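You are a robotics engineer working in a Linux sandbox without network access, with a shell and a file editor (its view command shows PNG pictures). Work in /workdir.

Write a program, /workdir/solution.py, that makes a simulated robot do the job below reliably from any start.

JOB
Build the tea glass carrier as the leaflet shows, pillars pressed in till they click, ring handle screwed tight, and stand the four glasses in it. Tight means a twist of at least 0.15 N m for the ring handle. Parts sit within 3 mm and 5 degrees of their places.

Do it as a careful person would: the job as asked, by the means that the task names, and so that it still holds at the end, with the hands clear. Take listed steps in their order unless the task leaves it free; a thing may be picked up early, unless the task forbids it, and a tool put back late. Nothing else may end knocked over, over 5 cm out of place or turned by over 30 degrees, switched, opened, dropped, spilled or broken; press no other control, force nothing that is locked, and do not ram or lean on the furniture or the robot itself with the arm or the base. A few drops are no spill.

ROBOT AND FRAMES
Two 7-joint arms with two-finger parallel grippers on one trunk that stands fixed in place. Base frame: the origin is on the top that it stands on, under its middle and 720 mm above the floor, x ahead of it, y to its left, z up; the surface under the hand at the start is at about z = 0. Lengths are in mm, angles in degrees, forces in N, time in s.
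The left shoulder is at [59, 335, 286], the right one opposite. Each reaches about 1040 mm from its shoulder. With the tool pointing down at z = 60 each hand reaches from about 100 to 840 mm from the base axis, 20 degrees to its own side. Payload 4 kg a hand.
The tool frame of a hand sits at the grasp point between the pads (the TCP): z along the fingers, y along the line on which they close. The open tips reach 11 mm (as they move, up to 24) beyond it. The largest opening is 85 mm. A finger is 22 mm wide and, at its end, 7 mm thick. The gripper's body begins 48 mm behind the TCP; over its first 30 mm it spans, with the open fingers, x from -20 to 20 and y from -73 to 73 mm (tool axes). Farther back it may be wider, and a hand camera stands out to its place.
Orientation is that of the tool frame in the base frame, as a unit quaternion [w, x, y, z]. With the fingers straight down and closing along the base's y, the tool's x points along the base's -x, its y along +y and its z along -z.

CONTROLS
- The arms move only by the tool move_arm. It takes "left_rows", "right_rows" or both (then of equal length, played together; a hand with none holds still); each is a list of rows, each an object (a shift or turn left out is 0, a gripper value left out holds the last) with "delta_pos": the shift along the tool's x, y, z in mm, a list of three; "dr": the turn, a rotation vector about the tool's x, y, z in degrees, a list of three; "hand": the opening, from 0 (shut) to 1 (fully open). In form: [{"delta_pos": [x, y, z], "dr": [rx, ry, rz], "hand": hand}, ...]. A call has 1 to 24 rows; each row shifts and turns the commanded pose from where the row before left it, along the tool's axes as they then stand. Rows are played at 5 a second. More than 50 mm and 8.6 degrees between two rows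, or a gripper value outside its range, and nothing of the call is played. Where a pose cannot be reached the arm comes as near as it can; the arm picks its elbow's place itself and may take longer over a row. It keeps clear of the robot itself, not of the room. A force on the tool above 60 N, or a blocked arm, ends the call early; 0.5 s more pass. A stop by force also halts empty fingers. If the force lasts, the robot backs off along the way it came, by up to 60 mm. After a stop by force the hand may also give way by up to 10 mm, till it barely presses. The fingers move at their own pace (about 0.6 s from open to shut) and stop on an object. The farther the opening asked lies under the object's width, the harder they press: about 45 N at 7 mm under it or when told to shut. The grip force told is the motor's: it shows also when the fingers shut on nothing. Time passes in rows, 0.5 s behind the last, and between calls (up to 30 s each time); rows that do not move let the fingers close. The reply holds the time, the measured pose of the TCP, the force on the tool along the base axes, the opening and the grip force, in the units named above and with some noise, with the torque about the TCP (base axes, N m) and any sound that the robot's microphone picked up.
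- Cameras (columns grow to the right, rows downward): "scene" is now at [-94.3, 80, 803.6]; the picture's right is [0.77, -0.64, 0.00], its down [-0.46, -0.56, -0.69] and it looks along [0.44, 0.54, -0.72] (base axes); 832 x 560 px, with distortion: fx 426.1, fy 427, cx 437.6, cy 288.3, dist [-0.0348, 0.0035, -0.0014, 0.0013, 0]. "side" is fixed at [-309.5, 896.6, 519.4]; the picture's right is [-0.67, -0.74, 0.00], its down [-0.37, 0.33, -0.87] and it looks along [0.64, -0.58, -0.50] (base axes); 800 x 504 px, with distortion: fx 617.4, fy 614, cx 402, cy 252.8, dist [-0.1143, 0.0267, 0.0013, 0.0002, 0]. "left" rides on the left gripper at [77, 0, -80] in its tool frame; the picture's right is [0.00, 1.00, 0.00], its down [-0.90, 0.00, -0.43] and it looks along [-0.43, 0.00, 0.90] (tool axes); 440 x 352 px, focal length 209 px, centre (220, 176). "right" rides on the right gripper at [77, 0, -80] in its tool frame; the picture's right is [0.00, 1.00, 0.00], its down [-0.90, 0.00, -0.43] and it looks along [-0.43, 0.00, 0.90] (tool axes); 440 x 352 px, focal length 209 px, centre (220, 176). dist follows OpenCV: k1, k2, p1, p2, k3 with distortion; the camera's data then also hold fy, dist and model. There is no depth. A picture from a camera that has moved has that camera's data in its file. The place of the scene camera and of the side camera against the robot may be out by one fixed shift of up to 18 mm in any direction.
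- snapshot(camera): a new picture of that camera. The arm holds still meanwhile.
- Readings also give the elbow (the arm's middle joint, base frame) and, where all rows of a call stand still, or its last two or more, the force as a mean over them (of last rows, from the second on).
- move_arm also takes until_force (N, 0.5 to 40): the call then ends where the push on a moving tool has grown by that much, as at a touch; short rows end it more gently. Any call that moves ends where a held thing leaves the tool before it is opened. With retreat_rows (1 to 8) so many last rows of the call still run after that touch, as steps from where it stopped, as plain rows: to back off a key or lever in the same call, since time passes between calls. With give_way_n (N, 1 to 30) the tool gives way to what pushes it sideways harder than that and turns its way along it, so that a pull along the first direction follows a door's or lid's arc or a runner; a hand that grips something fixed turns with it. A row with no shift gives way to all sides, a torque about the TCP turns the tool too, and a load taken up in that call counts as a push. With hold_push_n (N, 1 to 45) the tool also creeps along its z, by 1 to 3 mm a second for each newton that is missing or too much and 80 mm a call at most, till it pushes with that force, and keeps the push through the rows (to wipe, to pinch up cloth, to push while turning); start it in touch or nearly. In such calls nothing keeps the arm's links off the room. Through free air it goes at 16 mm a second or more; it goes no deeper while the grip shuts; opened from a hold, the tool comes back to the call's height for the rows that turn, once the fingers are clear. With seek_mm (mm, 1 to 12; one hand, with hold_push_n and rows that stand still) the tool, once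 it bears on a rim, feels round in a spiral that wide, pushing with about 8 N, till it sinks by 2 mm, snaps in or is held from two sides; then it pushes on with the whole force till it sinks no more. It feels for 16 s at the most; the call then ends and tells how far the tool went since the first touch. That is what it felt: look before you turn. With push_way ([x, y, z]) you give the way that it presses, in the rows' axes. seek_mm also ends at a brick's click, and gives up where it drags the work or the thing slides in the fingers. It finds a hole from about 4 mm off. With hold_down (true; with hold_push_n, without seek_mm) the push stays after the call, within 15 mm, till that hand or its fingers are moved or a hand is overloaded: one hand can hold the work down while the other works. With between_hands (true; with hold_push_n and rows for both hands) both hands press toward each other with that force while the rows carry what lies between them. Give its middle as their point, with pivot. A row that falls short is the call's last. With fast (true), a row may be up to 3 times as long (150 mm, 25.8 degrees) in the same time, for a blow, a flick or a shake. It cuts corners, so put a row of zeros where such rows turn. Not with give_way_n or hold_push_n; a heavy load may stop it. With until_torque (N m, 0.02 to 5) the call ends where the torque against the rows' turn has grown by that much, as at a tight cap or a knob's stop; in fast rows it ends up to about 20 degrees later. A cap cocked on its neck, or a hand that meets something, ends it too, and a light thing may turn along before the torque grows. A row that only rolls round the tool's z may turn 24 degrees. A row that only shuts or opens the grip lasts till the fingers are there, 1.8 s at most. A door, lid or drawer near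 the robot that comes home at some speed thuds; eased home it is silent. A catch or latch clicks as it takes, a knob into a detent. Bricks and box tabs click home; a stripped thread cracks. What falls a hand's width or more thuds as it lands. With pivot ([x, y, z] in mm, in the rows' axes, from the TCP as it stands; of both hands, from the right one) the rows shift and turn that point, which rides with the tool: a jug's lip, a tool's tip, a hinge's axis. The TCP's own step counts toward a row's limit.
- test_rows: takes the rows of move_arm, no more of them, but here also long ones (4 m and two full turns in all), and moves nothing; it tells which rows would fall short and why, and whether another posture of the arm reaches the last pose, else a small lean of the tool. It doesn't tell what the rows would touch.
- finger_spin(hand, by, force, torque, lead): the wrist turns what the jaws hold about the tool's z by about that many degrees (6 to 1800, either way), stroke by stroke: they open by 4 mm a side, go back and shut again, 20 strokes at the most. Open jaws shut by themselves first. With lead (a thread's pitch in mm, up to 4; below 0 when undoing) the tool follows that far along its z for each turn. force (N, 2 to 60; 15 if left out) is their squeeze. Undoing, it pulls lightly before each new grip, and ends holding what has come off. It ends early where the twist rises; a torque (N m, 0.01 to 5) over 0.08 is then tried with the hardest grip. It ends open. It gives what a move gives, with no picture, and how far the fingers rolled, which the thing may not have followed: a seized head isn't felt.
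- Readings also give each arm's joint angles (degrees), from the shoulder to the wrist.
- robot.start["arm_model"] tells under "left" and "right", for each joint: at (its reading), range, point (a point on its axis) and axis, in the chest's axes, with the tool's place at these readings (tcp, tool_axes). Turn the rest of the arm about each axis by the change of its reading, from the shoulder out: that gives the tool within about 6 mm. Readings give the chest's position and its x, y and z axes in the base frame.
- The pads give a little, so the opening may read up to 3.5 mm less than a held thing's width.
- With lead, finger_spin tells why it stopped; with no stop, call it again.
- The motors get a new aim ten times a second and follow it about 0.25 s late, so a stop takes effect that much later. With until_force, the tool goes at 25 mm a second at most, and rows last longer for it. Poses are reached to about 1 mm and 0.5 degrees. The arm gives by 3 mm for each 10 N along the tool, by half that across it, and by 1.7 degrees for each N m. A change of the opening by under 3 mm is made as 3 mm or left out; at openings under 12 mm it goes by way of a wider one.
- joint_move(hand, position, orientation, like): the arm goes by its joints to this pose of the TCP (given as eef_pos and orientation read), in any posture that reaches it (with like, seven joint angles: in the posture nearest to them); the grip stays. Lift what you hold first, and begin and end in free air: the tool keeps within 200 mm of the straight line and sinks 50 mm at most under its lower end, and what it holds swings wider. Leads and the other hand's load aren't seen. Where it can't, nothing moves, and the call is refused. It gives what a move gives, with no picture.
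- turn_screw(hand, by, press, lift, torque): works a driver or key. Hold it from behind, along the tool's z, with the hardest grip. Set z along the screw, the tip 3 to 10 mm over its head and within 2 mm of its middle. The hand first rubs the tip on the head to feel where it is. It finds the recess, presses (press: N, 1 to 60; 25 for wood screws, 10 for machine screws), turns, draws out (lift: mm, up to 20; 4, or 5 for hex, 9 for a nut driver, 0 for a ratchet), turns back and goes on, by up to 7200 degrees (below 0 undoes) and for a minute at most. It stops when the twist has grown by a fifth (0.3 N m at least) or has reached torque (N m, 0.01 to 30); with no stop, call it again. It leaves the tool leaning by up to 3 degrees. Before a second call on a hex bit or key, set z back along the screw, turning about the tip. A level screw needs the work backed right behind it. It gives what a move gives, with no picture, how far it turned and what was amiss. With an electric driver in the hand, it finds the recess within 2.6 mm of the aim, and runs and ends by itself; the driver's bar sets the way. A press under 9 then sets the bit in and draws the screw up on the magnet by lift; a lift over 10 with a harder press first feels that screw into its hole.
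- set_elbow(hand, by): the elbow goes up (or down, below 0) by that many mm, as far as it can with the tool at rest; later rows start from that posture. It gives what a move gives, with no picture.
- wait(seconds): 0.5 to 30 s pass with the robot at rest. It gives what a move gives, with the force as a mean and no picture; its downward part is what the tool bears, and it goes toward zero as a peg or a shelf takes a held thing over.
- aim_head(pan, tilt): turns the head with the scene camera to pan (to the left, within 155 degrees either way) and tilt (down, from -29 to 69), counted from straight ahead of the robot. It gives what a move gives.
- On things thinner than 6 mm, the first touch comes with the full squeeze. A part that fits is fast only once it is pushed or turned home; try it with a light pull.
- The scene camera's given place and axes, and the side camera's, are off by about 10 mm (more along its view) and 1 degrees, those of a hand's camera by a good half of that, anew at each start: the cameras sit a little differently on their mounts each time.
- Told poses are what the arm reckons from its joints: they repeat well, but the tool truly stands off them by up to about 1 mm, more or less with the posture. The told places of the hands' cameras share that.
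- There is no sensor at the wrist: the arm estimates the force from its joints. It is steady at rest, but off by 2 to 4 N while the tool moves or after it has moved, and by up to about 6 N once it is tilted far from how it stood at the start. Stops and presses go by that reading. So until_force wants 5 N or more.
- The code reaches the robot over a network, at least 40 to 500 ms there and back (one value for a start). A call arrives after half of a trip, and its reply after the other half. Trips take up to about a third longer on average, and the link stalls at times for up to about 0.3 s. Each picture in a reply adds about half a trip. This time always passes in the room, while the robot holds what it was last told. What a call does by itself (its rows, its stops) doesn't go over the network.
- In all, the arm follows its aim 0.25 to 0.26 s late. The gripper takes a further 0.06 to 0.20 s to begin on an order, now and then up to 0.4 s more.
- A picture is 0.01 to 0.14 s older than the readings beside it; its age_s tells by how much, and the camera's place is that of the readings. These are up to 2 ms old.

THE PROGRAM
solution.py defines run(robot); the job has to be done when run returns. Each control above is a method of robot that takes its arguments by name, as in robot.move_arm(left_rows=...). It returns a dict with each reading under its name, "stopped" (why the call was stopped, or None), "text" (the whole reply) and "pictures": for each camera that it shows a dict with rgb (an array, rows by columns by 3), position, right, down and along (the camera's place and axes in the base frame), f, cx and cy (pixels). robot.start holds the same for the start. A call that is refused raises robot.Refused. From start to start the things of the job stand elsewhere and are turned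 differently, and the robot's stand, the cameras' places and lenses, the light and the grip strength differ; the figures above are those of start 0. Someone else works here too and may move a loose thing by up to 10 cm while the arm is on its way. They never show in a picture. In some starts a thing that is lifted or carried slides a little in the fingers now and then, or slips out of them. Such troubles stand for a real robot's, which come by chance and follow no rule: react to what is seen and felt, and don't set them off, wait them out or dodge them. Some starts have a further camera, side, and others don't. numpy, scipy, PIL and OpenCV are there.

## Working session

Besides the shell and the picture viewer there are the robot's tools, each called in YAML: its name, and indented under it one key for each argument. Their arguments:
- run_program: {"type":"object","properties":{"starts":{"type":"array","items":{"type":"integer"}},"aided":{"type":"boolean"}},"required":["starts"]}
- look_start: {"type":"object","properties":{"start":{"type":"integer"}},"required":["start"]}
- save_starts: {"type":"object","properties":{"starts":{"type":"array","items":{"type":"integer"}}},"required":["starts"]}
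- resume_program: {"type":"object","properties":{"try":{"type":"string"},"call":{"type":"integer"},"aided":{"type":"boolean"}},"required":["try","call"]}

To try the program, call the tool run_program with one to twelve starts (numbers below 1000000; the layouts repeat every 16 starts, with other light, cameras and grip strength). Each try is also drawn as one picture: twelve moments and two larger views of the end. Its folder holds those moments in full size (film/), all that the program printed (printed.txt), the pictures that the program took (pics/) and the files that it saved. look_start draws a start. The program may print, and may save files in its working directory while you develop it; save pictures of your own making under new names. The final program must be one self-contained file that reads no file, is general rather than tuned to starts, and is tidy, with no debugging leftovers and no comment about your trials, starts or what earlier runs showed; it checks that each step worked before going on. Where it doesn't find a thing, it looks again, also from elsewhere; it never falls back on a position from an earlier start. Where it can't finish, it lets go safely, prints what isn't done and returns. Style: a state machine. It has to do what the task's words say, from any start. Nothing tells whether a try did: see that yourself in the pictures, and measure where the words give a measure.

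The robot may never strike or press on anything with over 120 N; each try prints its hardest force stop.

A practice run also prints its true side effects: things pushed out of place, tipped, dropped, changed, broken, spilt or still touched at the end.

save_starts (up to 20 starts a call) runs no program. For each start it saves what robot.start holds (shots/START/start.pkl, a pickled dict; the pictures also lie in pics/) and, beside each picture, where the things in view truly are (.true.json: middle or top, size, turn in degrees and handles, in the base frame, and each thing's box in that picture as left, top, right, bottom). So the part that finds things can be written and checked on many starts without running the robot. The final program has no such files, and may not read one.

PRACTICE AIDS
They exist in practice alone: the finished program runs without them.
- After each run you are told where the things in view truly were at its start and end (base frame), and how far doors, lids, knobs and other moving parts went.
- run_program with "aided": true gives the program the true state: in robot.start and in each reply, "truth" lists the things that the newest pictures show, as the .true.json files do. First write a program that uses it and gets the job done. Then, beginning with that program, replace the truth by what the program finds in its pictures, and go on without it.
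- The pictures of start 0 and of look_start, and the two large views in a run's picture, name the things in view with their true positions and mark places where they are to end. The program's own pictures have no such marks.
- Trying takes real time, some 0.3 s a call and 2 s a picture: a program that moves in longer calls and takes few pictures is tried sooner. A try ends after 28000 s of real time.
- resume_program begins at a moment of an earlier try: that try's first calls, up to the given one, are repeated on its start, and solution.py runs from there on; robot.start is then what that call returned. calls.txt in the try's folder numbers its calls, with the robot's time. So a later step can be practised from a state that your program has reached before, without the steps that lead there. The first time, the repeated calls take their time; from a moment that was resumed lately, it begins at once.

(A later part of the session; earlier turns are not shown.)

```bash
cd /workdir && cat src/10_core.py src/20_arm.py
```

```text
"""Builds the tea glass carrier and stands the four glasses in it.

The left arm does the work with its hand camera; the right arm keeps out of the way.
Lengths are in mm and angles in degrees, in the robot's base frame unless said otherwise.
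"""
import copy
import itertools
from collections import namedtuple
from contextlib import suppress
from enum import Enum
from functools import cache, cached_property, lru_cache, partial, wraps

import cv2
import numpy as np
from scipy.spatial.distance import cdist
from scipy.spatial.transform import Rotation

# ---------------------------------------------------------------------------------------------
# The kit
# ---------------------------------------------------------------------------------------------

BOARD_HALF, BOARD_HEIGHT = (170.0, 215.0), 9.0
RACK = ((-97.5, -145.5), (50.0, 50.0), 12.0)        # what is fixed on the board: middle, half size, height
RACK_HOLE_OFFSET = 27.5
RAILS = [((-93.0, y), (65.0, 16.0), 10.0) for y in (-64.0, 64.0)]
TEA_THINGS = [((110.0, 355.0), (252.0, 80.0), 122.0), ((138.0, 385.0), (224.0, 80.0), 168.0),       # beside the board
              ((100.0, -325.0), (240.0, 70.0), 14.0), ((260.0, -320.0), (105.0, 70.0), 98.0),
              ((220.0, -430.0), (145.0, 70.0), 130.0)]
LEAFLET_HALF_WIDTH, LEAFLET_LENGTH, LEAFLET_LEAN = 215.0, 326.0, 35.0
SQUARE = 75.0                       # half the side of the base and of the plate
BASE_HEIGHT = 20.0
SEAT_OFFSET, CORK_RADIUS = 40.0, 22.1
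CORK_COLOUR = np.array([170.0, 134.0, 87.0])
SOCKET_OFFSET, SOCKET_RADIUS = 64.0, 4.0
PIN_LENGTH, PLATE_LEVEL, SLEEVE_LEVEL = 9.0, 48.0, 98.0     # levels of their tops over the base
ROD_RADIUS, ROD_HEIGHT = 4.0, 107.0
PLATE_THICKNESS, BIG_HOLE_RADIUS = 6.0, 25.6
CORNERS = np.array([[1, 1, 0], [-1, 1, 0], [-1, -1, 0], [1, -1, 0]], float)
SIDES = np.array([[1, 0, 0], [0, 1, 0], [-1, 0, 0], [0, -1, 0]], float)

UP = np.array([0.0, 0.0, 1.0])
FINGERS_DOWN = np.diag([-1.0, 1.0, -1.0])
MAX_OPENING = 85.0
CAMERA_PLACE = np.array([77.0, 0.0, -80.0])


class Setback(Exception):
    """A step did not work; the state machine looks at the scene again and retries."""


class OutOfReach(Setback):
    """The arm came only part of the way."""


# ---------------------------------------------------------------------------------------------
# Geometry
# ---------------------------------------------------------------------------------------------

def norm(v):
    return float(np.linalg.norm(v))


def unit(v):
    v = np.asarray(v, float)
    return v / np.maximum(np.linalg.norm(v, axis=-1, keepdims=True), 1e-9)


def rotation(vector):
    """The matrix of a rotation vector."""
    return cv2.Rodrigues(np.radians(np.asarray(vector, float)))[0]


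def rotation_vector(matrix):
    return Rotation.from_matrix(matrix).as_rotvec(degrees=True)


def spin(yaw):
    return rotation([0, 0, yaw])


def heading(v):
    return float(np.degrees(np.arctan2(v[1], v[0])))


def wrapped(angle):
    return (angle + 180) % 360 - 180


def angle_between(a, b):
    return float(np.degrees(np.arccos(np.clip(unit(a) @ unit(b), -1, 1))))


def swing(a, b):
    """The rotation vector of the shortest turn that takes direction a to direction b."""
    return unit(np.cross(a, b)) * angle_between(a, b)


def circle(count):
    t = np.linspace(0, 2 * np.pi, count, endpoint=False)
    return np.c_[np.cos(t), np.sin(t), np.zeros(count)]


class Pose:
    """A place and an orientation; pose * other chains them, pose(points) maps points."""

    def __init__(self, p=(0, 0, 0), R=np.eye(3)):
        self.p, self.R = np.array(p, float), np.array(R, float)

    def __mul__(self, other):
        return Pose(self(other.p), self.R @ other.R)

    def __call__(self, points):
        return np.asarray(points, float) @ self.R.T + self.p

    def inverse(self):
        return Pose(-self.R.T @ self.p, self.R.T)

    def shifted(self, offset):
        return Pose(self.p + offset, self.R)

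    def raised(self, height):
        return self.shifted(height * UP)

    def at_height(self, z):
        return self.raised(z - self.p[2])

    def nudged(self, change):
        """Shifted by change[:3] and turned about its own origin by change[3:]."""
        return Pose(self.p + change[:3], rotation(change[3:6]) @ self.R)

    @property
    def axis(self):
        return self.R[:, 2]

    @property
    def yaw(self):
        return heading(self.R[:, 0])

    @property
    def tilt(self):
        return angle_between(self.axis, UP)


def tool_orientation(yaw, lean=(0, 0)):
    """Fingers down, turned by yaw about the vertical, then leant by a level rotation vector."""
    return rotation([lean[0], lean[1], 0]) @ spin(yaw) @ FINGERS_DOWN


def tool_angles(R):
    """The lean (two numbers) and the yaw of a tool orientation."""
    lean = swing(-UP, R[:, 2])
    return np.array([lean[0], lean[1], heading((rotation(lean).T @ R @ FINGERS_DOWN)[:, 0])])


def fingertip(opening):
    """How far the fingertips reach beyond the TCP at this opening."""
    return min(24.5, np.sqrt(57.15 ** 2 - (opening / 2 - 4.9) ** 2) - 32.0)


@lru_cache(maxsize=64)
def hand_boxes(opening):
    """The hand as boxes (low corner, high corner) in the tool frame, those of the fingertips first."""
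    tip, half = fingertip(opening), opening / 2

    def span(z):
        return np.interp(z, (-85, tip - 46), (max(68, half + 31), half + 31))

    finger = [((-11, half, tip - 8), (11, half + 8, tip)),
              ((-11, half, tip - 38), (11, half + 14, tip - 8)),
              ((-15, half, tip - 52), (15, span(tip - 52), tip - 38)),
              ((-17, half, -48), (17, span(-48), tip - 52))]
    fingers = [box for a, b in finger for box in ((a, b), ((a[0], -b[1], a[2]), (b[0], -a[1], b[2])))]
    body = [((-20, -span(low), low), (20, span(low), high)) for low, high in ((-62, -48), (-100, -62))]
    body += [((-38, -38, -190), (38, 38, -85)),
             ((-62, -62, -380), (62, 62, -190)),
             ((-54, -19, -122), (-30, 19, -78)),
             ((30, -14, -120), (96, 14, -76)),
             ((30, -48, -168), (74, 48, -128))]
    return np.array(fingers + body, float)


@cache
def swept_tips(width, opening):
    """Points that the fingertips pass, in the tool frame, as they shut from this opening to this width."""
    return np.array([(x, side * (w / 2 + y), fingertip(w) - z) for w in np.linspace(width, opening, 3)
                     for x in (-11, -4, 4, 11) for y in (0, 8) for z in (0, 8) for side in (-1, 1)])


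def box_corners(boxes):
    pick = np.array(list(itertools.product((0, 1), repeat=3)))
    return boxes[:, pick, np.arange(3)]


# ---------------------------------------------------------------------------------------------
# Motion
# ---------------------------------------------------------------------------------------------

class Arm:
    """Moves one arm through poses in the base frame and keeps its newest readings."""

    UPPER_ARM, FOREARM, HAND = 420.8, 314.3, 309.6
    EASY_POSTURE = [0, 10, 0, 90, 0, 80, 0]
    ROWS_PER_CALL = 24

    def __init__(self, robot, side):
        self.robot, self.side = robot, side
        model = robot.start["arm_model"][side]
        self.shoulder = np.add(model["point"][1], robot.start["chest position"])
        self.roll_sign = np.sign(np.dot(model["axis"][6], np.array(model["tool_axes"])[2]))
        self.reply = robot.start
        self.aim = self.pose
        self.clicks = 0

    def read(self, name):
        return np.array(self.reply[f"{self.side}_{name}"], float)

    @property
    def pose(self):
        w, x, y, z = self.read("orientation")
        return Pose(self.read("eef_pos"), Rotation.from_quat([x, y, z, w]).as_matrix())

    @property
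    def opening(self):
        return float(self.read("gripper_width"))

    @cached_property
    def column(self):
        """Points of the arm's own foot and shoulder."""
        return np.vstack([(46 if drop > 60 else 54) * circle(20) + self.shoulder - drop * UP
                          for drop in range(-45, 286, 15)])

    def wrist(self, pose):
        return pose.p - self.HAND * pose.axis - self.shoulder

    def roll(self, pose, near=0.0):
        """The last joint's angle at this pose with the elbow up, within half a turn of near."""
        return wrapped(heading(self.wrist(pose)) - 180 - tool_angles(pose.R)[2] - near) + near

    def elbow(self, pose):
        """The elbow's highest place, from the shoulder, for this pose."""
        wrist = self.wrist(pose)
        distance, level = norm(wrist), norm(wrist[:2])
        rise = np.arctan2(wrist[2], level) + np.arccos(np.clip(
            (self.UPPER_ARM ** 2 + distance ** 2 - self.FOREARM ** 2) / (2 * self.UPPER_ARM * distance), -1, 1))
        return self.UPPER_ARM * np.r_[np.cos(rise) * wrist[:2] / level, np.sin(rise)]

    def strain(self, pose):
        """Near 0 for a pose in easy reach, 1 or more for one at a joint's limit or where the wrist may flip."""
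        wrist = self.wrist(pose)
        distance = norm(wrist)
        if not 245 < distance < 725 or norm(wrist[:2]) < 120:
            return 9.0
        forearm, across = unit(wrist - self.elbow(pose)), unit(np.cross(UP, wrist))
        bend = angle_between(forearm, pose.axis)
        twist = abs(heading([np.cross(across, forearm) @ pose.axis, across @ pose.axis]))
        return max(0.0, (290 - distance) / 38, (distance - 670) / 50, (bend - 95) / 18, (30 - bend) / 15,
                   (twist - 55) / 35, (abs(self.roll(pose)) + twist / 3 - 135) / 35)

    @property
    def flipped(self):
        """Whether the wrist or the shoulder has gone over into a posture with little room to turn."""
        joints = self.read("joint angles")
        return joints[5] < 0 or abs(joints[[0, 2, 4]]).max() > 125

    def path(self, poses, step, turn):
        """Poses on the way from the present aim through these, at most step and turn apart.

        Place, lean and yaw change evenly, and the yaw goes the way round that the wrist allows.
        """
        here = np.r_[self.aim.p, tool_angles(self.aim.R)]
        roll = self.roll(self.aim, self.roll_sign * self.read("joint angles")[6])
        here[5] = heading(self.wrist(self.aim)) - 180 - roll
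        way = []
        for pose in poses:
            change = np.r_[pose.p, tool_angles(pose.R)] - here
            change[5] = wrapped(change[5])
            if abs(change[5]) > 15:
                change[5] = heading(self.wrist(pose)) - 180 - self.roll(pose) - here[5]
            count = int(np.ceil(max(norm(change[:3]) / step, norm(change[3:]) / turn, 1e-6)))
            for c in np.linspace(here, here + change, count + 1)[1:]:
                way.append(Pose(c[:3], tool_orientation(c[5], c[3:5])))
            here = here + change
        return way

    @staticmethod
    def _rows(start, way):
        steps = [a.inverse() * b for a, b in zip([start] + way, way)]
        return [{"delta_pos": s.p.tolist(), "dr": rotation_vector(s.R).tolist()} for s in steps]

    def play(self, rows, **options):
        self.reply = self.robot.move_arm(**{f"{self.side}_rows": rows}, **options)
        self.clicks += "snap" in self.reply["text"]
        return self.reply

    def can_reach(self, *poses):
        """Whether the arm can go through these poses from where it is."""
        step, turn = 120.0, 40.0
        while len(way := self.path(poses, step, turn)) > self.ROWS_PER_CALL:
            step, turn = 1.3 * step, 1.3 * turn
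        try:
            reply = self.robot.test_rows(**{f"{self.side}_rows": self._rows(self.aim, way)})
        except self.robot.Refused:
            return False
        return "fall short" not in reply["text"]

    def move(self, *poses, step=40.0, turn=7.0, opening=None, **options):
        """Goes through the poses. Returns whether a touch that was asked for ended the move."""
        way = self.path(poses, step, turn)
        way += way[-1:] * (not options)
        calls = int(np.ceil(len(way) / (self.ROWS_PER_CALL if options else 14)))
        for call, indices in enumerate(np.array_split(np.arange(len(way)), calls)):
            if call and not options:
                self.raise_elbow()
            part = [way[k] for k in indices]
            rows = self._rows(self.aim, part)
            if opening is not None:
                rows[0]["hand"] = opening / MAX_OPENING
            reply = self.play(rows, **options)
            error = part[-1].inverse() * self.pose
            on_course = norm(error.p) < 1.3 and norm(rotation_vector(error.R)) < 0.5
            self.aim = part[-1] if on_course and not reply["stopped"] else self.pose
            if reply["stopped"] and "as was asked" in reply["stopped"]:
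                return True
            if reply["stopped"]:
                raise Setback(f"the move was stopped ({reply['stopped']})")
            if "out of reach" in reply["text"]:
                self.aim = self.pose
                if norm(error.p) > 8 or norm(rotation_vector(error.R)) > 3:
                    raise OutOfReach("a pose is out of reach")
        return False

    def push(self, force, rows, **options):
        """Plays the rows while pushing straight down with this force."""
        reply = self.play(rows, hold_push_n=force, push_way=(-UP @ self.pose.R).tolist(), **options)
        self.aim = self.pose
        return reply

    def settle(self, pose, within=0.45):
        """Trims away what is left between the measured pose and this one."""
        for _ in range(3):
            error = self.pose.inverse() * pose
            if norm(error.p) < within and norm(rotation_vector(error.R)) < 0.3:
                break
            self.aim = self.pose
            self.move(pose)
        self.aim = pose

    def grip(self, opening):
        """Drives the fingers toward this opening and returns the one that they reach."""
        self.play([{"hand": float(np.clip(opening / MAX_OPENING, 0, 1))}])
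        return self.opening

    def raise_elbow(self):
        """Takes the elbow back up if it has sunk toward the things on the table."""
        sunk = (self.shoulder + self.elbow(self.aim))[2] - self.read("elbow")[2]
        if sunk > 70:
            with suppress(self.robot.Refused):
                self.reply = self.robot.set_elbow(hand=self.side, by=sunk - 10)
            print('elbow', round(sunk), self.read('elbow')[2], self.pose.p - self.aim.p, self.read('joint angles'))  # DEV
            self.aim = self.pose

    def rise(self, height, step=30.0):
        """Goes straight up to this height, or as far as the arm can."""
        with suppress(OutOfReach):
            if height > self.aim.p[2] + 1:
                self.move(self.aim.at_height(height), step=step)

    def unwind(self, place):
        """Goes by the joints toward an easy posture, with the fingers down at this place high above the things."""
        print('UNWIND', self.read('joint angles'))  # DEV
        self.rise(330)
        if self.aim.p[2] < 280:
            self.move(Pose(self.aim.p + 60 * UP, tool_orientation(tool_angles(self.aim.R)[2])))
            self.rise(330)
        x, y, z, w = Rotation.from_matrix(tool_orientation(heading(place - self.shoulder) - 180)).as_quat()
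        for posture in ({"like": self.EASY_POSTURE}, {}, {"like": self.EASY_POSTURE}):
            with suppress(self.robot.Refused):
                self.reply = self.robot.joint_move(hand=self.side, position=list(place), orientation=[w, x, y, z],
                                                   **posture)
                if posture:
                    break
        print('UNWOUND', self.read('joint angles'), self.pose.p)  # DEV
        self.aim = self.pose

    def release(self, opening):
        """Opens the fingers; the arm then relaxes, and goes on from where that leaves it."""
        self.grip(opening)
        self.aim = self.pose
```

```bash
cd /workdir && cat src/30_camera.py src/35_shapes.py
```

```text
# ---------------------------------------------------------------------------------------------
# Pictures
# ---------------------------------------------------------------------------------------------

class Camera:
    """The hand camera, with its corrections for colour and for how it sits on its mount."""

    def __init__(self, arm):
        self.arm = arm
        self.correction = Pose()
        self.gain = np.ones(3, np.float32)
        self.slack = 16             # pixels by which the fingers may be off their computed outline

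    def look(self):
        picture = self.arm.robot.snapshot(camera=self.arm.side)["pictures"][self.arm.side]
        return View(self, picture, self.arm.pose, self.arm.opening)

    def balance(self, views, base):
        """Sets the gain so that the cork discs of the base show in their known colour."""
        cork = base(np.vstack([SEAT_OFFSET * c + 8 * circle(8) for c in CORNERS]))
        seen = np.vstack([v.sample(v.rgb, cork)[v.sees(cork)] for v in views])
        self.gain = (CORK_COLOUR / np.median(seen, axis=0)).astype(np.float32)


def kept(method):
    """Keeps what a method of a view returns, for as long as the camera's settings stay."""
    @wraps(method)
    def keeping(view, *args):
        key = (method.__name__, args, view.camera.slack, tuple(view.camera.gain))
        if key not in view.store:
            view.store[key] = method(view, *args)
        return view.store[key]
    return keeping


class View:
    """One picture, with its projection and the colour measures that tell the parts apart."""

    MIXES = {"light": (0, 1, 0), "teal": (-1, 0, 1), "brass": (0, 0.66, -1), "red": (1, -2, 1)}

    def __init__(self, camera, picture, tool, opening):
        self.camera, self.tool, self.opening = camera, tool, opening
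        axes = Rotation.from_matrix(np.c_[picture["right"], picture["down"], picture["along"]]).as_matrix()
        self.told = Pose(picture["position"], axes)
        self.focal = float(picture["f"])
        self.centre = np.array([picture["cx"], picture["cy"]]) - 0.5
        self.rgb = cv2.GaussianBlur(np.asarray(picture["rgb"], np.float32), (0, 0), 0.6)
        self.hiders = list(tool(hand_outline(opening)))
        self.store = {}

    def past(self, bodies):
        """The same view, in which these bodies (each a set of points) hide what lies behind them."""
        view = copy.copy(self)
        view.hiders, view.store = self.hiders + bodies, {}
        return view

    @property
    def pose(self):
        return self.told * self.camera.correction

    def project(self, points):
        pose = self.pose
        local = (points - pose.p) @ pose.R
        return local[..., :2] / np.maximum(local[..., 2:], 1.0) * self.focal + self.centre

    def on_level(self, pixel, z):
        """Where the ray through a pixel meets the level z."""
        ray = self.pose.R @ np.r_[(np.asarray(pixel) - self.centre) / self.focal, 1]
        return self.pose.p + ray * (z - self.pose.p[2]) / ray[2]

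    def sample(self, image, points):
        return sample(image, self.project(points))

    def sees(self, points):
        return self.sample(self.free(), points) > 0.99

    @kept
    def free(self):
        """1 where the hand does not hide the scene."""
        mask = np.zeros(self.rgb.shape[:2], np.uint8)
        for piece in self.hiders:
            pixels = np.clip(self.project(piece), -4000, 4000).round().astype(np.int32)
            cv2.fillConvexPoly(mask, cv2.convexHull(pixels), 1)
        mask = cv2.dilate(mask, cv2.getStructuringElement(cv2.MORPH_ELLIPSE, (2 * self.camera.slack + 1,) * 2))
        return np.pad(1.0 - mask[2:-2, 2:-2], 2).astype(np.float32)

    @kept
    def measure(self, name):
        """A picture in which the material of this name stands out."""
        rgb = self.rgb * self.camera.gain
        if name == "clear":
            return 70 * np.log(rgb.mean(2) + 20)
        return rgb @ np.array(self.MIXES[name], np.float32)

    @kept
    def mask(self, name):
        """From 0 to 1: how surely each pixel shows the teal plate, brass or the red sleeve."""
        red, green, blue = np.moveaxis(self.rgb * self.camera.gain, 2, 0)
        if name == "teal":
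            return np.clip(((green + blue) / 2 - red) / (green + 12) / 0.2 - 0.8, 0, 1)
        if name == "brass":
            return np.clip((self.measure(name) - 0.04 * green - 4) / 10, 0, 1) * (red > green)
        return np.clip((self.measure(name) - 0.2 * red - 10) / 14, 0, 1) * (red > blue)

    @kept
    def grain(self, name, blur):
        """The direction of the edges (as a doubled angle, fading where they are weak), and free()."""
        image = self.measure(name) if name == "clear" else 40 * self.mask(name)
        gx, gy = (cv2.Sobel(image, cv2.CV_32F, *order, scale=1 / 8) for order in ((1, 0), (0, 1)))
        xx, yy, xy = (cv2.GaussianBlur(p, (0, 0), blur) for p in (gx * gx, gy * gy, gx * gy))
        weight = self.free() / (xx + yy + 3)
        return np.dstack([(xx - yy) * weight, 2 * xy * weight, self.free()])


def hand_outline(opening):
    """Convex pieces that cover what the hand camera sees of the hand."""
    tip, half = fingertip(opening), opening / 2
    finger = [[(x, y, z) for x in (-11, 11) for y, z in
               ((half, tip), (half + 7, tip), (half + 14, tip - 9), (half + 14, tip - 38), (half, tip - 38))],
              [(x, y, z) for x in (-17, 17) for y, z in
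               ((half + 1, tip - 38), (half + 31, tip - 46), (72, -85), (10, -85), (min(half + 1, 12), -66))]]
    palm = [(x, y, z) for x in (-20, 20) for y, z in ((-26, -47), (26, -47), (40, -85), (0, -85), (-40, -85))]
    return np.array(finger + (np.array(finger) * [1, -1, 1]).tolist() + [palm], float)


def sample(image, pixels):
    """The image's values at these (column, row) places; 0 outside the picture."""
    flat = np.asarray(pixels, np.float32).reshape(-1, 2)
    padded = np.zeros((-len(flat) % 1024 + len(flat) or 1024, 2), np.float32)
    padded[:len(flat)] = flat
    values = cv2.remap(image, padded.reshape(-1, 1024, 2), None, cv2.INTER_LINEAR)
    return values.reshape((-1,) + image.shape[2:])[:len(flat)].reshape(pixels.shape[:-1] + image.shape[2:])


def level_grid(centre, half, cell, z):
    """A square of points on the level z; rows run along x and columns along y."""
    steps = np.arange(-half, half + cell / 2, cell)
    x, y = np.meshgrid(centre[0] + steps, centre[1] + steps, indexing="ij")
    return np.dstack([x, y, np.full_like(x, z)])


# ---------------------------------------------------------------------------------------------
# Shapes. An outline is an array of (point, direction along the edge, direction outward), in the
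# shape's own frame and for an eye in that frame; the shape's measure falls going outward.
# ---------------------------------------------------------------------------------------------

INWARD = np.array([[1], [1], [-1]])


def round_edge(centre, radius, count):
    radial = circle(count)
    return np.stack([centre + radius * radial, np.cross(UP, radial), radial], axis=1)


def straight_edge(start, end, outward, count):
    points = np.linspace(start, end, 2 * count + 1)[1::2]
    return np.stack(np.broadcast_arrays(points, unit(end - start), outward), axis=1)


def rectangle_edge(half, count):
    corners = CORNERS * [*half, 0]
    return np.vstack([straight_edge(corners[k - 1], corners[k], SIDES[k], count) for k in range(4)])


def rectangle_points(half, spacing):
    x, y = np.meshgrid(*(np.linspace(-h, h, int(2 * h / spacing) + 2) for h in half))
    return np.c_[x.ravel(), y.ravel(), np.zeros(x.size)]


def block_points(middle, half, height, spacing):
    """Points on the top and the sides of a block that stands on the level 0."""
    top = rectangle_points(half, spacing)
    rim = top[~within(top, np.subtract(half, 1))]
    return np.vstack([top] + [rim - drop * UP for drop in np.arange(spacing, height, spacing)]) + [*middle, height]


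def within(points, half):
    return (abs(points[..., :2]) < half).all(-1)


def in_discs(points, radius):
    return np.linalg.norm(abs(points[..., :2]) - SEAT_OFFSET, axis=-1) < radius


class Board:
    """Like the base and the plate, it has its origin in the middle of its top."""
    name, measure, size = "board", "light", 235

    @staticmethod
    def pattern(points):
        """Where it shows its colour and where it does not."""
        inside = within(points, BOARD_HALF)
        return inside & ~within(points, np.subtract(BOARD_HALF, 15)), ~inside & within(points, np.add(BOARD_HALF, 15))

    @staticmethod
    def outline(eye):
        return rectangle_edge(BOARD_HALF, 30)


class Base:
    name, measure, size = "base", "light", 84
    skin = np.vstack([rectangle_points((SQUARE, SQUARE), 9)] +
                     [ROD_RADIUS * SIDES + z * UP for z in np.linspace(0, ROD_HEIGHT, 20)])

    @staticmethod
    def pattern(points):
        cork = in_discs(points, CORK_RADIUS)
        return cork, within(points, SQUARE) & ~cork

    @staticmethod
    def outline(eye):
        corks = [round_edge(SEAT_OFFSET * c, CORK_RADIUS, 28) for c in CORNERS]
        sockets = [round_edge(SOCKET_OFFSET * s, SOCKET_RADIUS, 10) * INWARD for s in SIDES]
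        return np.vstack(corks + sockets)


class CoveredBase(Base):
    """The base as it shows through the holes of the plate."""

    @staticmethod
    def outline(eye):
        edges = Base.outline(eye)
        passes = [edges[:, 0] + (eye - edges[:, 0]) * z / eye[2] for z in (PLATE_LEVEL - PLATE_THICKNESS, PLATE_LEVEL)]
        return edges[np.all([in_discs(p, BIG_HOLE_RADIUS - 3) | ~within(p, SQUARE + 3) for p in passes], axis=0)]


class Plate:
    name, measure, size, radius, least_score = "plate", "teal", 84, SQUARE, 0.33
    skin = np.vstack([[p for p in rectangle_points((SQUARE, SQUARE), 9) if not in_discs(p, BIG_HOLE_RADIUS)],
                      rectangle_edge((SQUARE, SQUARE), 10)[:, 0] - PLATE_THICKNESS * UP])

    @staticmethod
    def pattern(points):
        body = within(points, SQUARE) & ~in_discs(points, BIG_HOLE_RADIUS)
        return body, ~body & within(points, SQUARE + 9)

    @staticmethod
    def outline(eye):
        edges = np.vstack([round_edge(SEAT_OFFSET * c, BIG_HOLE_RADIUS, 28) * INWARD for c in CORNERS] +
                          [rectangle_edge((SQUARE, SQUARE), 12)])
        wall_shows = ((eye - edges[:, 0]) * edges[:, 2]).sum(1) > 0
        edges[wall_shows, 0, 2] -= PLATE_THICKNESS
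        return edges


class Turned:
    """A part made of cones (low z, low radius, high z, high radius), with its origin at mid-length."""

    def __init__(self, name, measure, cones, tilts):
        self.name, self.measure, self.cones = name, measure, cones
        self.tilts = tilts          # at rest, the likeliest group first
        self.least_score = 0.33 if measure == "clear" else 0.2
        self.half = -cones[0][0]
        self.radius = max(max(r0, r1) for _, r0, _, r1 in cones)

    def pieces(self, eye):
        for z0, r0, z1, r1 in self.cones:
            slope, bearing = (r1 - r0) / (z1 - z0), heading(eye)
            limit = (r0 + slope * (eye[2] - z0)) / max(norm(eye[:2]), 1e-6)
            for z, r, end_shows in ((z0, r0, eye[2] < z0), (z1, r1, eye[2] > z1)):
                edge = round_edge(z * UP, r, int(10 + r))
                side_shows = edge[:, 2] @ spin(bearing)[:, 0] > limit
                edge[:, 2] += (z - (z0 + z1) / 2) / (z1 - z0) * UP * side_shows[:, None]
                yield edge if self.measure == "clear" and z == z1 else edge[side_shows != end_shows]
            for sign in (-1, 1) if abs(limit) < 1 else ():
                out = spin(bearing + sign * np.degrees(np.arccos(limit)))[:, 0]
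                length = (z1 - z0) * np.sqrt(1 - unit(eye)[2] ** 2)
                yield straight_edge(r0 * out + z0 * UP, r1 * out + z1 * UP, out, int(length / 5 + 1))

    def contains(self, points, margin=0.4):
        r, z = np.hypot(points[..., 0], points[..., 1]), points[..., 2]
        return np.any([(abs(2 * z - z0 - z1) < z1 - z0 - margin) & (r < np.interp(z, (z0, z1), (r0, r1)) - margin)
                       for z0, r0, z1, r1 in self.cones], axis=0)

    def outline(self, eye):
        edges = np.vstack(list(self.pieces(eye)))
        if self.measure == "clear":
            return edges
        rays = edges[:, :1] + np.linspace(-60, 60, 49)[:, None] * unit(edges[:, :1] - eye)
        return edges[~self.contains(rays).any(1)]

    @cached_property
    def skin(self):
        """Points that cover the surface."""
        return np.vstack([r * circle(int(6 + r / 2)) + z * UP for z0, r0, z1, r1 in self.cones
                          for z, r in np.linspace((z0, r0), (z1, r1), int((z1 - z0) / 9 + 2))])

    def resting(self, tilt, bearing):
        """Its pose when it rests on the origin, with its top tilted toward the bearing."""
        pose = Pose(R=spin(bearing) @ rotation([0, tilt, 0]))
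        return pose.raised(-pose(self.skin)[:, 2].min())

    def rests(self, tilts):
        return [self.resting(tilt, bearing) for tilt in tilts
                for bearing in range(0, 360 if tilt else 180 if self is HANDLE else 1, 15)]


class Handle(Turned):
    """The hub with the ring on top of it, in its yz plane."""

    RING_Z, RING_RADIUS, WIRE_RADIUS = 6.5, 19.0, 3.3

    def wire(self, count):
        radial = circle(count)[:, [2, 0, 1]]
        return self.RING_Z * UP + self.RING_RADIUS * radial, np.cross([1, 0, 0], radial)

    def pieces(self, eye):
        yield from super().pieces(eye)
        middle, along = self.wire(28)
        across = unit(np.cross(along, middle - eye))
        for out in (across, -across):
            yield np.stack([middle + self.WIRE_RADIUS * out, along, out], axis=1)

    def contains(self, points, margin=0.4):
        off_ring = np.hypot(points[..., 1], points[..., 2] - self.RING_Z) - self.RING_RADIUS
        return super().contains(points, margin) | (np.hypot(off_ring, points[..., 0]) < self.WIRE_RADIUS - margin)

    @cached_property
    def skin(self):
        middle, _ = self.wire(16)
        return np.vstack([Turned.skin.func(self)] + [middle + [x, 0, 0] for x in (-3.5, 3.5)] +
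                         [middle + self.WIRE_RADIUS * unit(middle - self.RING_Z * UP)])


class Rim:
    """The rim of a glass, in the glass's frame; it shows as a thin dark line."""
    measure = "clear"

    @staticmethod
    def outline(eye):
        return round_edge((GLASS.half - 1) * UP, GLASS.radius - 0.8, 48)


BOARD, BASE, COVERED_BASE, PLATE, RIM = Board(), Base(), CoveredBase(), Plate(), Rim()
PILLAR = Turned("pillar", "brass", [(-28.5, 3, -26.5, 4.3), (-26.5, 4.3, -19, 4.3), (-19, 7, 22, 7),
                                    (22, 3, 26.5, 3), (26.5, 3, 28.5, 1.3)], [(0,), (90, 68, 112)])
SLEEVE = Turned("sleeve", "red", [(-25, 9, -23, 11), (-23, 11, 23, 11), (23, 11, 25, 9)], [(90, 0)])
HANDLE = Handle("ring handle", "brass", [(-30, 12.5, -14.7, 12.5)], [(103, 91, 0)])
GLASS = Turned("glass", "clear", [(-42.5, 20, 42.5, 27)], [(0,), (85, 45)])
STEPS = [PILLAR] * 4 + [PLATE, SLEEVE, HANDLE] + [GLASS] * 4


# ---------------------------------------------------------------------------------------------
# Matching shapes to pictures
# ---------------------------------------------------------------------------------------------

Trace = namedtuple("Trace", "points pixels normals expected")
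Sighting = namedtuple("Sighting", "pose support seen")
SURE_SCORE = 0.43           # of agreement(); under its least_score a shape is taken not to be there


def seen_outline(view, shape, pose):
    """A shape's outline points, with their pixels and outward unit normals in the picture."""
    edges = shape.outline(pose.inverse()(view.pose.p))
    pixels, along, outward = (view.project(pose(edges[:, 0] + 0.2 * d)) for d in (0, edges[:, 1], edges[:, 2]))
    normals = unit(along - pixels)[:, ::-1] * [1, -1]
    return edges[:, 0], pixels, normals * np.where((normals * (outward - pixels)).sum(1) < 0, -1, 1)[:, None]


def doubled(normals):
    return np.c_[normals[:, 0] ** 2 - normals[:, 1] ** 2, 2 * normals[:, 0] * normals[:, 1]]


def agreement(views, shape, pose, shifts, blur):
    """For each shift of the pose: how well the edges in the pictures run along the shape's outline."""
    total, seen, expected = 0.0, 0.0, 0
    for view in views:
        points, _, normals = seen_outline(view, shape, pose)
        grain = view.sample(view.grain(shape.measure, blur), pose(points) + shifts[:, None])
        total = total + np.einsum("snk,nk->s", grain[..., :2], doubled(normals))
        seen, expected = seen + grain[..., 2].sum(1), expected + len(points)
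    return total / (seen + 0.2 * expected)


def agreement_at(views, shape, pose):
    return float(agreement(views, shape, pose, np.zeros((1, 3)), 1.0)[0])


def trace_outline(view, shape, pose, reach):
    """Looks for a shape's outline up to reach pixels to either side of where it is expected."""
    points, pixels, normals = seen_outline(view, shape, pose)
    offsets = np.arange(-reach - 1, reach + 1.01, 0.5)
    across = pixels[:, None] + offsets[:, None] * normals[:, None]
    if shape is RIM:
        profile = sample(view.measure("clear"), across)
        strength, offsets, floor = np.minimum(profile[:, :-8], profile[:, 8:]) - profile[:, 4:-4], offsets[4:-4], 6.0
    elif shape.measure == "clear":
        strength = np.einsum("nok,nk->no", sample(view.grain("clear", 1.0), across)[..., :2], doubled(normals))
        strength, floor = strength * (1 - 0.3 * (offsets / reach) ** 2), 0.25
    else:
        profile = sample(view.measure(shape.measure), across)
        strength, offsets, floor = profile[:, :-3] - profile[:, 3:], offsets[:-3] + 0.75, 4.0
    best = np.clip(strength.argmax(1), 1, strength.shape[1] - 2)
    before, peak, after = (strength[np.arange(len(best)), best + k] for k in (-1, 0, 1))
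    shift = offsets[best] + 0.25 * (after - before) / np.maximum(2 * peak - before - after, 1e-6)
    seen = sample(view.free(), pixels) > 0.99
    found = seen & (peak >= np.maximum(before, after)) & (peak > floor)
    return Trace(points[found], (pixels + shift[:, None] * normals)[found], normals[found], int(seen.sum()))


def fit_outlines(views, shape, place, spread, reaches):
    """Fits the parameters x of the shape's pose place(x, view), from 0 and with about this spread.

    Also returns the share of the visible outline points that were found in place, and their number.
    """
    spread = np.asarray(spread, float)
    x = np.zeros(len(spread))
    for reach in reaches:
        traces = [trace_outline(v, shape, place(x, v), reach) for v in views]

        def misses(x):
            return np.concatenate([((v.project(place(x, v)(t.points)) - t.pixels) * t.normals).sum(1)
                                   for v, t in zip(views, traces)])

        now = misses(x)
        slopes = np.array([(misses(x + 0.01 * step) - now) / 0.01 for step in np.diag(spread)]).T
        change = np.zeros(len(x))
        for _ in range(6):
            weights = 1 / (1 + ((now + slopes @ change) / max(0.4, reach / 5)) ** 2)
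            change = -np.linalg.solve(slopes.T * weights @ slopes + np.eye(len(x)),
                                      slopes.T * weights @ now + x / spread)
        x = x + change * spread
    seen = sum(t.expected for t in traces)
    return x, float((abs(misses(x)) < 1.0).sum() / max(seen, 1)), seen


LEVEL = (6, 6, 0.05, 0.05, 0.05, 4)         # spreads of a part that is known to rest flat at its height
LOOSE = (6, 6, 3, 6, 6, 6)


def fit_pose(views, shape, pose, spread, reaches=(5, 3, 2, 2)):
    x, support, seen = fit_outlines(views, shape, lambda x, view: pose.nudged(x), spread, reaches)
    return Sighting(pose.nudged(x), support, seen)


def calibrate(camera, views, base):
    """Finds the camera's mount from several views of the base, and returns the base's sighting."""
    start = camera.correction

    def place(x, view):
        camera.correction = start.nudged(x[6:])
        return base.nudged(x[:6])

    spread = (8, 8, 0.1, 0.01, 0.01, 3, 6, 6, 6, 0.8, 0.8, 0.8)
    x, support, seen = fit_outlines(views, BASE, place, spread, (12, 12, 8, 4, 2, 2))
    return Sighting(place(x, None), support, seen)
```

```bash
cd /workdir && cat src/40_square.py src/45_search.py
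```

```text
def spot(view, shape, z):
    """The best match of the board, the base or the plate with its top on the level z: (score, pose)."""
    cell = 5.0 if shape is BOARD else 3.0
    grid = level_grid(view.on_level(view.centre, z), 450, cell, z)
    free, teal = view.sample(view.free(), grid), view.sample(view.mask("teal"), grid)
    light, warm = view.measure("light"), -view.measure("teal")
    image = view.sample({BOARD: np.clip(warm / 20 - 0.5, 0, 1), BASE: light / (light.mean() + 1),
                         PLATE: view.mask("teal")}[shape], grid)
    patch = level_grid((0, 0), cell * round(1.3 * shape.size / cell), cell, 0)

    def mean(values, mask):
        return cv2.filter2D(values * free, -1, mask.astype(np.float32) / mask.sum(), borderType=cv2.BORDER_CONSTANT)

    best = (0.0, Pose())
    for yaw in np.arange(-45, 45, 2.5 if shape is BOARD else 5):
        masks = shape.pattern(patch @ spin(yaw))
        shown = [np.maximum(mean(1, m), 0.01) for m in masks]
        high, low = (mean(image, m) / s for m, s in zip(masks, shown))
        scatter = sum(mean(image ** 2, m) / s for m, s in zip(masks, shown)) - high ** 2 - low ** 2
        score = (high - low) / np.sqrt(abs(scatter) + (high - low) ** 2 + 0.02) * np.sqrt(np.minimum(*shown))
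        if shape is BASE:
            score *= mean(teal, masks[1]) < 0.1
        at = np.unravel_index(score.argmax(), score.shape)
        if score[at] > best[0]:
            best = (float(score[at]), Pose(grid[at], spin(yaw)))
    return best


def leaflet_foot(view, board):
    """How far behind the board's middle the leaflet's white lower edge meets the table."""
    steps = np.arange(BOARD_HALF[0] + 15, BOARD_HALF[0] + 130)
    x, y = np.meshgrid(steps, np.linspace(-190, 190, 40), indexing="ij")
    white = np.median(view.sample(view.rgb.min(2), board(np.dstack([x, y, 0 * x - BOARD_HEIGHT]))), axis=1)
    rise = white[4:] - white[:-4]
    return float(steps[np.argmax(rise > 0.7 * rise.max()) + 2])


def nearest_views(views, point, count=5):
    showing = [v for v in views if v.sees(point + 30 * SIDES).mean() > 0.4]
    return sorted(showing, key=lambda v: norm(v.pose.p - point))[:count]


def shows_colour(views, shape, points):
    """For each point, the share of the views in which the shape's colour shows near it."""
    grown = np.ones((15, 15), np.uint8)
    shown = sum(v.sample(cv2.dilate(v.mask(shape.measure) * v.free(), grown), points) for v in views)
    return shown / (sum(v.sample(v.free(), points) for v in views) + 0.5)


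def rim_shows(views, pose):
    """The share of a glass's rim that shows as a thin dark line, which the edge of an empty hole does not."""
    shown = seen = 0
    for view in views:
        pixels = view.project(pose(GLASS.radius * circle(36) + GLASS.half * UP))
        normals = unit(np.roll(pixels, 1, 0) - np.roll(pixels, -1, 0))[:, ::-1] * [1, -1]
        profile = sample(view.measure("clear"), pixels[:, None] + np.linspace(-4, 4, 17)[:, None] * normals[:, None])
        depth = (np.minimum(profile[:, :-10], profile[:, 10:]) - profile[:, 5:-5]).max(1)
        free = sample(view.free(), pixels) > 0.99
        shown, seen = shown + (free & (depth > 6)).sum(), seen + free.sum()
    return shown / (seen + 4)


def best_guesses(views, shape, rests, places):
    """Tries the resting poses at all these places; yields (score, pose) for the best of each patch."""
    patches = np.floor((places - places.min(0)) / 90).astype(int) @ [1, 100, 0]
    for patch in np.unique(patches):
        here = places[patches == patch]
        middle = here.mean(0)
        near = nearest_views(views, middle + 25 * UP)
        for rest in rests if len(near) > 1 else ():
            scores = agreement(near, shape, rest.shifted(middle), here - middle, 1.6)
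            for _ in range(4 if shape is PILLAR else 2):
                best = here[scores.argmax()]
                yield scores.max(), rest.shifted(best)
                scores[np.linalg.norm(here - best, axis=1) < 2 * shape.radius] = -1


# ---------------------------------------------------------------------------------------------
# What is known of the scene
# ---------------------------------------------------------------------------------------------

class Thing:
    def __init__(self, shape, pose, score=1.0):
        self.shape, self.pose, self.score = shape, pose, score
        self.moves = 0              # how often the hand has set it down

    @property
    def points(self):
        return self.pose(self.shape.skin)

    @property
    def upright(self):
        return self.pose.tilt < 12 or self.shape is PLATE

    @property
    def frame(self):
        """The axes against which grasps are given; a fallen thing's top lies toward their x."""
        if self.upright:
            return self.pose.R
        if self.shape is HANDLE:
            across = self.pose.R[:, 1] * np.sign(self.pose.R[:, 1] @ np.cross(UP, self.pose.axis))
            return np.c_[unit(np.cross(across, UP)), across, unit(np.cross(np.cross(across, UP), across))]
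        return spin(heading(self.pose.axis))


def off_seat(glass):
    """How far a glass in the carrier stands off the middle of its seat, in the base's frame."""
    return (glass.pose.p - SEAT_OFFSET * np.sign(glass.pose.p)) * [1, 1, 0]


class Scene:
    def __init__(self, board, leaflet, base):
        self.board, self.leaflet, self.base = board, leaflet, base
        self.loose = []
        self.mounted = []           # things with their poses in the base's frame

    @property
    def plate(self):
        """The plate, once it is on the carrier."""
        return next((t for t in self.mounted if t.shape is PLATE), None)

    @property
    def glasses(self):
        """The glasses that stand in the carrier."""
        return [t for t in self.mounted if t.shape is GLASS]

    def things(self):
        return (self.loose + [Thing(BASE, self.base)] +
                [Thing(t.shape, self.base * t.pose) for t in self.mounted])

    def floor(self, points):
        """The height of the board or the table under these points."""
        return BOARD_HEIGHT * within(self.board.inverse()(points), BOARD_HALF)

    def level(self, points):
        """The height of whatever a thing would rest on at these points."""
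        local, z = self.board.inverse()(points), self.floor(points)
        for middle, half, height in [RACK] + RAILS:
            z = np.where(within(local - [*middle, 0], half), BOARD_HEIGHT + height, z)
        z = z - PIN_LENGTH * (np.linalg.norm(abs(local[..., :2] - RACK[0]) - RACK_HOLE_OFFSET, axis=-1) < 8)
        for thing in self.things():
            if thing.shape in (BASE, PLATE):
                local = thing.pose.inverse()(points)
                solid = Plate.pattern(local)[0] if thing.shape is PLATE else within(local, SQUARE)
                z = np.where(solid, np.maximum(z, round(thing.pose.p[2])), z)
        return z

    def before_leaflet(self, points):
        """How far these points are in front of the leaflet's face."""
        x, y, z = np.moveaxis(self.board.inverse()(points), -1, 0)
        lean = np.radians(LEAFLET_LEAN)
        front = (self.leaflet - x) * np.cos(lean) + (z + BOARD_HEIGHT) * np.sin(lean)
        return np.maximum(front, abs(y) - LEAFLET_HALF_WIDTH)

    def obstacles(self, without=None):
        leaflet = Pose([self.leaflet, 0, -BOARD_HEIGHT], rotation([0, LEAFLET_LEAN - 90, 0]))
        ledges = np.vstack([rectangle_edge(BOARD_HALF, 70)[:, 0]] +
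                           [block_points(*block, 8) for block in [RACK] + RAILS])
        fixed = [ledges - 1.5 * UP,         # the fingertips may skim over these
                 leaflet(rectangle_points((LEAFLET_LENGTH / 2, LEAFLET_HALF_WIDTH), 11) + [LEAFLET_LENGTH / 2, 0, 0])]
        fixed += [block_points(*block, 17) - BOARD_HEIGHT * UP for block in TEA_THINGS]
        return np.vstack([self.board(np.vstack(fixed))] + [t.points for t in self.things() if t is not without])

    def seats(self, shape, step=15):
        """The free places of this part, as poses in the base's frame."""
        places = {PILLAR: SOCKET_OFFSET * SIDES + (PILLAR.half - PIN_LENGTH) * UP, PLATE: [PLATE_LEVEL * UP],
                  SLEEVE: [(PLATE_LEVEL + SLEEVE.half) * UP], HANDLE: [(SLEEVE_LEVEL + HANDLE.half) * UP],
                  GLASS: SEAT_OFFSET * CORNERS + GLASS.half * UP}[shape]
        taken = [t.pose.p for t in self.mounted if t.shape is shape]
        return [Pose(p, spin(yaw)) for p in places if all(norm(p - q) > 20 for q in taken)
                for yaw in range(0, 360, max(step, 90) if shape is PLATE else step)]

    def missing(self, shape):
        """How many things of this shape are not accounted for."""
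        return STEPS.count(shape) - sum(t.shape is shape for t in self.loose + self.mounted)

    def neighbour(self, thing):
        """The nearest loose thing of another kind that crowds this one and has not been moved yet, or None."""
        gaps = {t: cdist(t.points, thing.points).min() for t in self.loose
                if t.shape not in (thing.shape, PLATE) and not t.moves}
        return min((t for t in gaps if gaps[t] < 60), key=gaps.get, default=None)

    def sight(self, views, mark, reaches):
        """Fits the base or the plate, given in the base's frame, past the parts that stand above it."""
        above = [self.base(t.points) for t in self.mounted
                 if t.shape is GLASS or t.shape is not PLATE and t.pose.p[2] > mark.pose.p[2]]
        return fit_pose([v.past(above) for v in views], mark.shape, self.base * mark.pose, LEVEL, reaches)

    def refit_base(self, views):
        """Measures the carrier's place again, by the plate where that is on; returns whether it is there."""
        marks = [Thing(BASE, Pose())] + [Thing(PLATE, Pose(PLATE_LEVEL * UP))] * (not self.seats(PILLAR))
        for mark in [self.plate] if self.plate else marks:
            sighting = self.sight(views, mark, (6, 3, 2))
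            print('base', sighting.pose.p, '%.2f sup %.2f n %d' % (sighting.pose.yaw, sighting.support, sighting.seen))  # DEV
            if sighting.support > 0.45:
                self.base = sighting.pose * mark.pose.inverse()
                return True
        return False

    def refit_plate(self, views):
        """Measures where the plate has come to lie within its play on the pillars."""
        base = self.sight(views, Thing(COVERED_BASE, Pose()), (3, 2, 2))
        plate = base.pose.inverse() * self.base * self.plate.pose
        print('plate play', plate.p, plate.yaw, base.support, base.seen)  # DEV
        if base.support > 0.7 and base.seen > 30 and norm(plate.p[:2]) < 1.8:
            self.base, self.plate.pose = base.pose, plate

    def locate_base(self, view):
        """Finds the carrier, also where it has been moved; returns whether it did."""
        if self.refit_base([view]):
            return True
        known = self.base
        shape, level = (PLATE, PLATE_LEVEL) if self.plate else (BASE, 0)
        for floor in (BOARD_HEIGHT, 0):
            _, top = spot(view, shape, floor + BASE_HEIGHT + level)
            self.base = Pose(top.p - level * UP, spin(known.yaw + wrapped(4 * (top.yaw - known.yaw)) / 4))
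            if self.refit_base([view]):
                return True
        self.base = known
        return False

    def seated(self, views, shape, seats, within_mm=3.0):
        """The part, in the base's frame, if the pictures show it in one of these seats."""
        near = nearest_views(views, self.base(seats[0].p))
        if not near:
            return None
        seat = max(seats, key=lambda seat: agreement_at(near, shape, self.base * seat))
        pose = self.base * seat
        seen = fit_pose(near, shape, pose, (1, 1, within_mm / 2, 1.5, 1.5, 6)).pose
        print('seated?', shape.name, len(near), seen.p - pose.p, 'tilt %.1f score %.2f' % (seen.tilt, agreement_at(near, shape, seen)))  # DEV
        shows = rim_shows(near, seen) > 0.33 if shape is GLASS else agreement_at(near, shape, seen) > 0.2
        if shape is GLASS: print('rim %.2f' % rim_shows(near, seen))  # DEV
        if shows and norm(seen.p - pose.p) < within_mm and seen.tilt < 5:
            return Thing(shape, Pose(seat.p, spin(seen.yaw - self.base.yaw)))
        return None

    def review(self, views):
        """Strikes off the glasses that the pictures no longer show in the carrier, and measures the others."""
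        self.mounted = [t for t in self.mounted if t.shape is not GLASS or self.seated(views, GLASS, [t.pose])]
        for glass in self.glasses:
            rim = fit_pose(views, RIM, self.base * glass.pose, LEVEL, (6, 4, 3, 3))
            if rim.support > 0.35:
                glass.pose = self.base.inverse() * rim.pose
            print('off seat', glass.pose.p, off_seat(glass), 'sup %.2f' % rim.support)  # DEV

    def mimics_glass(self, thing):
        """Whether what was taken for a loose glass is one of the tea things, or a hole in the plate."""
        local = self.board.inverse()(thing.points)
        plates = [t.pose.inverse()(thing.pose.p) for t in self.things() if t.shape is PLATE]
        return (any(within(local - [*middle, 0], half).mean() > 0.3 for middle, half, _ in TEA_THINGS) or
                thing.upright and any(within(place, SQUARE) for place in plates))

    def fits_in(self, thing):
        """Whether a thing could really rest like this."""
        shape, points = thing.shape, thing.points
        on_its_pin = shape is PILLAR and thing.upright
        above = points[:, 2] - self.level(thing.pose.p if on_its_pin else points)
        if np.percentile(above, 8) < -4 or above.min() > 5:
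            return False
        if 15 < thing.pose.tilt < 65 and cdist(points[points[:, 2] > thing.pose.p[2]], self.obstacles()).min() > 12:
            return False
        others = self.things()
        if shape is GLASS and self.mimics_glass(thing):
            return False
        if on_its_pin and cdist([thing.pose.p[:2]], self.base(SOCKET_OFFSET * SIDES)[:, :2]).min() < 6:
            return False
        return (self.before_leaflet(points).min() > -7 and
                sum(shape.contains(thing.pose.inverse()(t.points), 2.5).sum() for t in others) < 12 and
                not any(t.shape is shape and norm(t.pose.p - thing.pose.p) < 1.6 * shape.radius for t in others))

    def find_plate(self, views):
        """Adds the plate to the loose things, however it lies."""
        best = Sighting(None, 0.4, 0)
        most_teal = sorted(views, key=lambda v: -v.mask("teal").sum())
        for view, z in itertools.product(most_teal[:4:3] + views[:1], (22, 70)):
            guess = spot(view, PLATE, z)[1]
            if len(near := nearest_views(views, guess.p, 8)) > 1 and self.before_leaflet(guess.p) > 30:
                sighting = fit_pose(near, PLATE, guess, (10, 10, 15, 10, 10, 6), (14, 10, 6, 4, 3, 2))
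                best = max(best, sighting, key=lambda s: s.support)
        if best.pose:
            flat = Pose(best.pose.p, spin(best.pose.yaw))
            flat = flat.at_height(self.level(flat(PLATE.skin)).max() + PLATE_THICKNESS)
            print('plate', best.pose.p, '%.1f %.2f' % (best.pose.tilt, best.support), flat.p)  # DEV
            lies_flat = best.pose.tilt < 1.5 and norm(flat.p - best.pose.p) < 2
            self.loose.append(Thing(PLATE, flat if lies_flat else best.pose))

    def search(self, views):
        """Looks in the pictures for all that is not accounted for, first for what shows clearly."""
        if self.missing(PLATE):
            self.find_plate(views)
        for sure, shape in itertools.product((True, False), (PILLAR, SLEEVE, HANDLE, GLASS)):
            if self.missing(shape):
                self.find(views, shape, SURE_SCORE if sure else shape.least_score)

    def past_lookalikes(self, views, shape):
        """The views, with the known things of this shape's colour blanked out."""
        known = [t.points for t in self.things() if t.shape.measure == shape.measure != "clear"]
        return [v.past(known) for v in views] if known else views

    def find(self, views, shape, least):
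        """Adds the missing things of this shape to the loose ones, as far as the pictures bear them out."""
        grid = level_grid(self.board.p, 340, 3.5 if shape is GLASS else 2.5, 0).reshape(-1, 3)
        grid = grid[(self.before_leaflet(grid) > -5) & within(self.board.inverse()(grid), np.add(BOARD_HALF, 130))]
        levels = self.level(grid + np.vstack([0 * UP, shape.half / 2 * SIDES])[:, None])
        candidates = []
        for tilts in shape.tilts:
            guesses, rest = [], self.past_lookalikes(views, shape)
            for level in np.unique(levels):
                places = grid[(levels == level).any(0)] + level * UP
                if shape is not GLASS:
                    middles = places + shape.half * UP * (0.4 if tilts[0] else 1)
                    places = places[shows_colour(rest, shape, middles) > 0.4]
                if len(places):
                    guesses += best_guesses(rest, shape, shape.rests(tilts), places)
            candidates += self.fit_guesses(rest, shape, guesses)
            bar = least if tilts is shape.tilts[-1] else SURE_SCORE
            for thing in sorted(candidates, key=lambda t: -t.score):
                if self.missing(shape) and thing.score > bar and self.fits_in(thing):
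                    near = self.past_lookalikes(nearest_views(views, thing.pose.p), shape)
                    if agreement_at(near, shape, thing.pose) > shape.least_score:
                        self.loose.append(thing)
            if not self.missing(shape):
                break

    def fit_guesses(self, views, shape, guesses):
        """The things that the best of these guesses give when they are fitted to the pictures."""
        tried, fitted = [], []
        for score, pose in sorted(guesses, key=lambda guess: -guess[0]):
            if score < 0.45 * shape.least_score or len(tried) == 10 * self.missing(shape) + 10:
                break
            if sum(norm(pose.p - p) < 1.5 * shape.radius for p in tried) < 4 and self.before_leaflet(pose.p) > 0:
                tried.append(pose.p)
                near = nearest_views(views, pose.p)
                if len(near) > 1:
                    sighting = fit_pose(near, shape, pose, LEVEL if pose.tilt < 1 else LOOSE)
                    fitted.append(Thing(shape, sighting.pose, agreement_at(near, shape, sighting.pose)))
        return fitted
```

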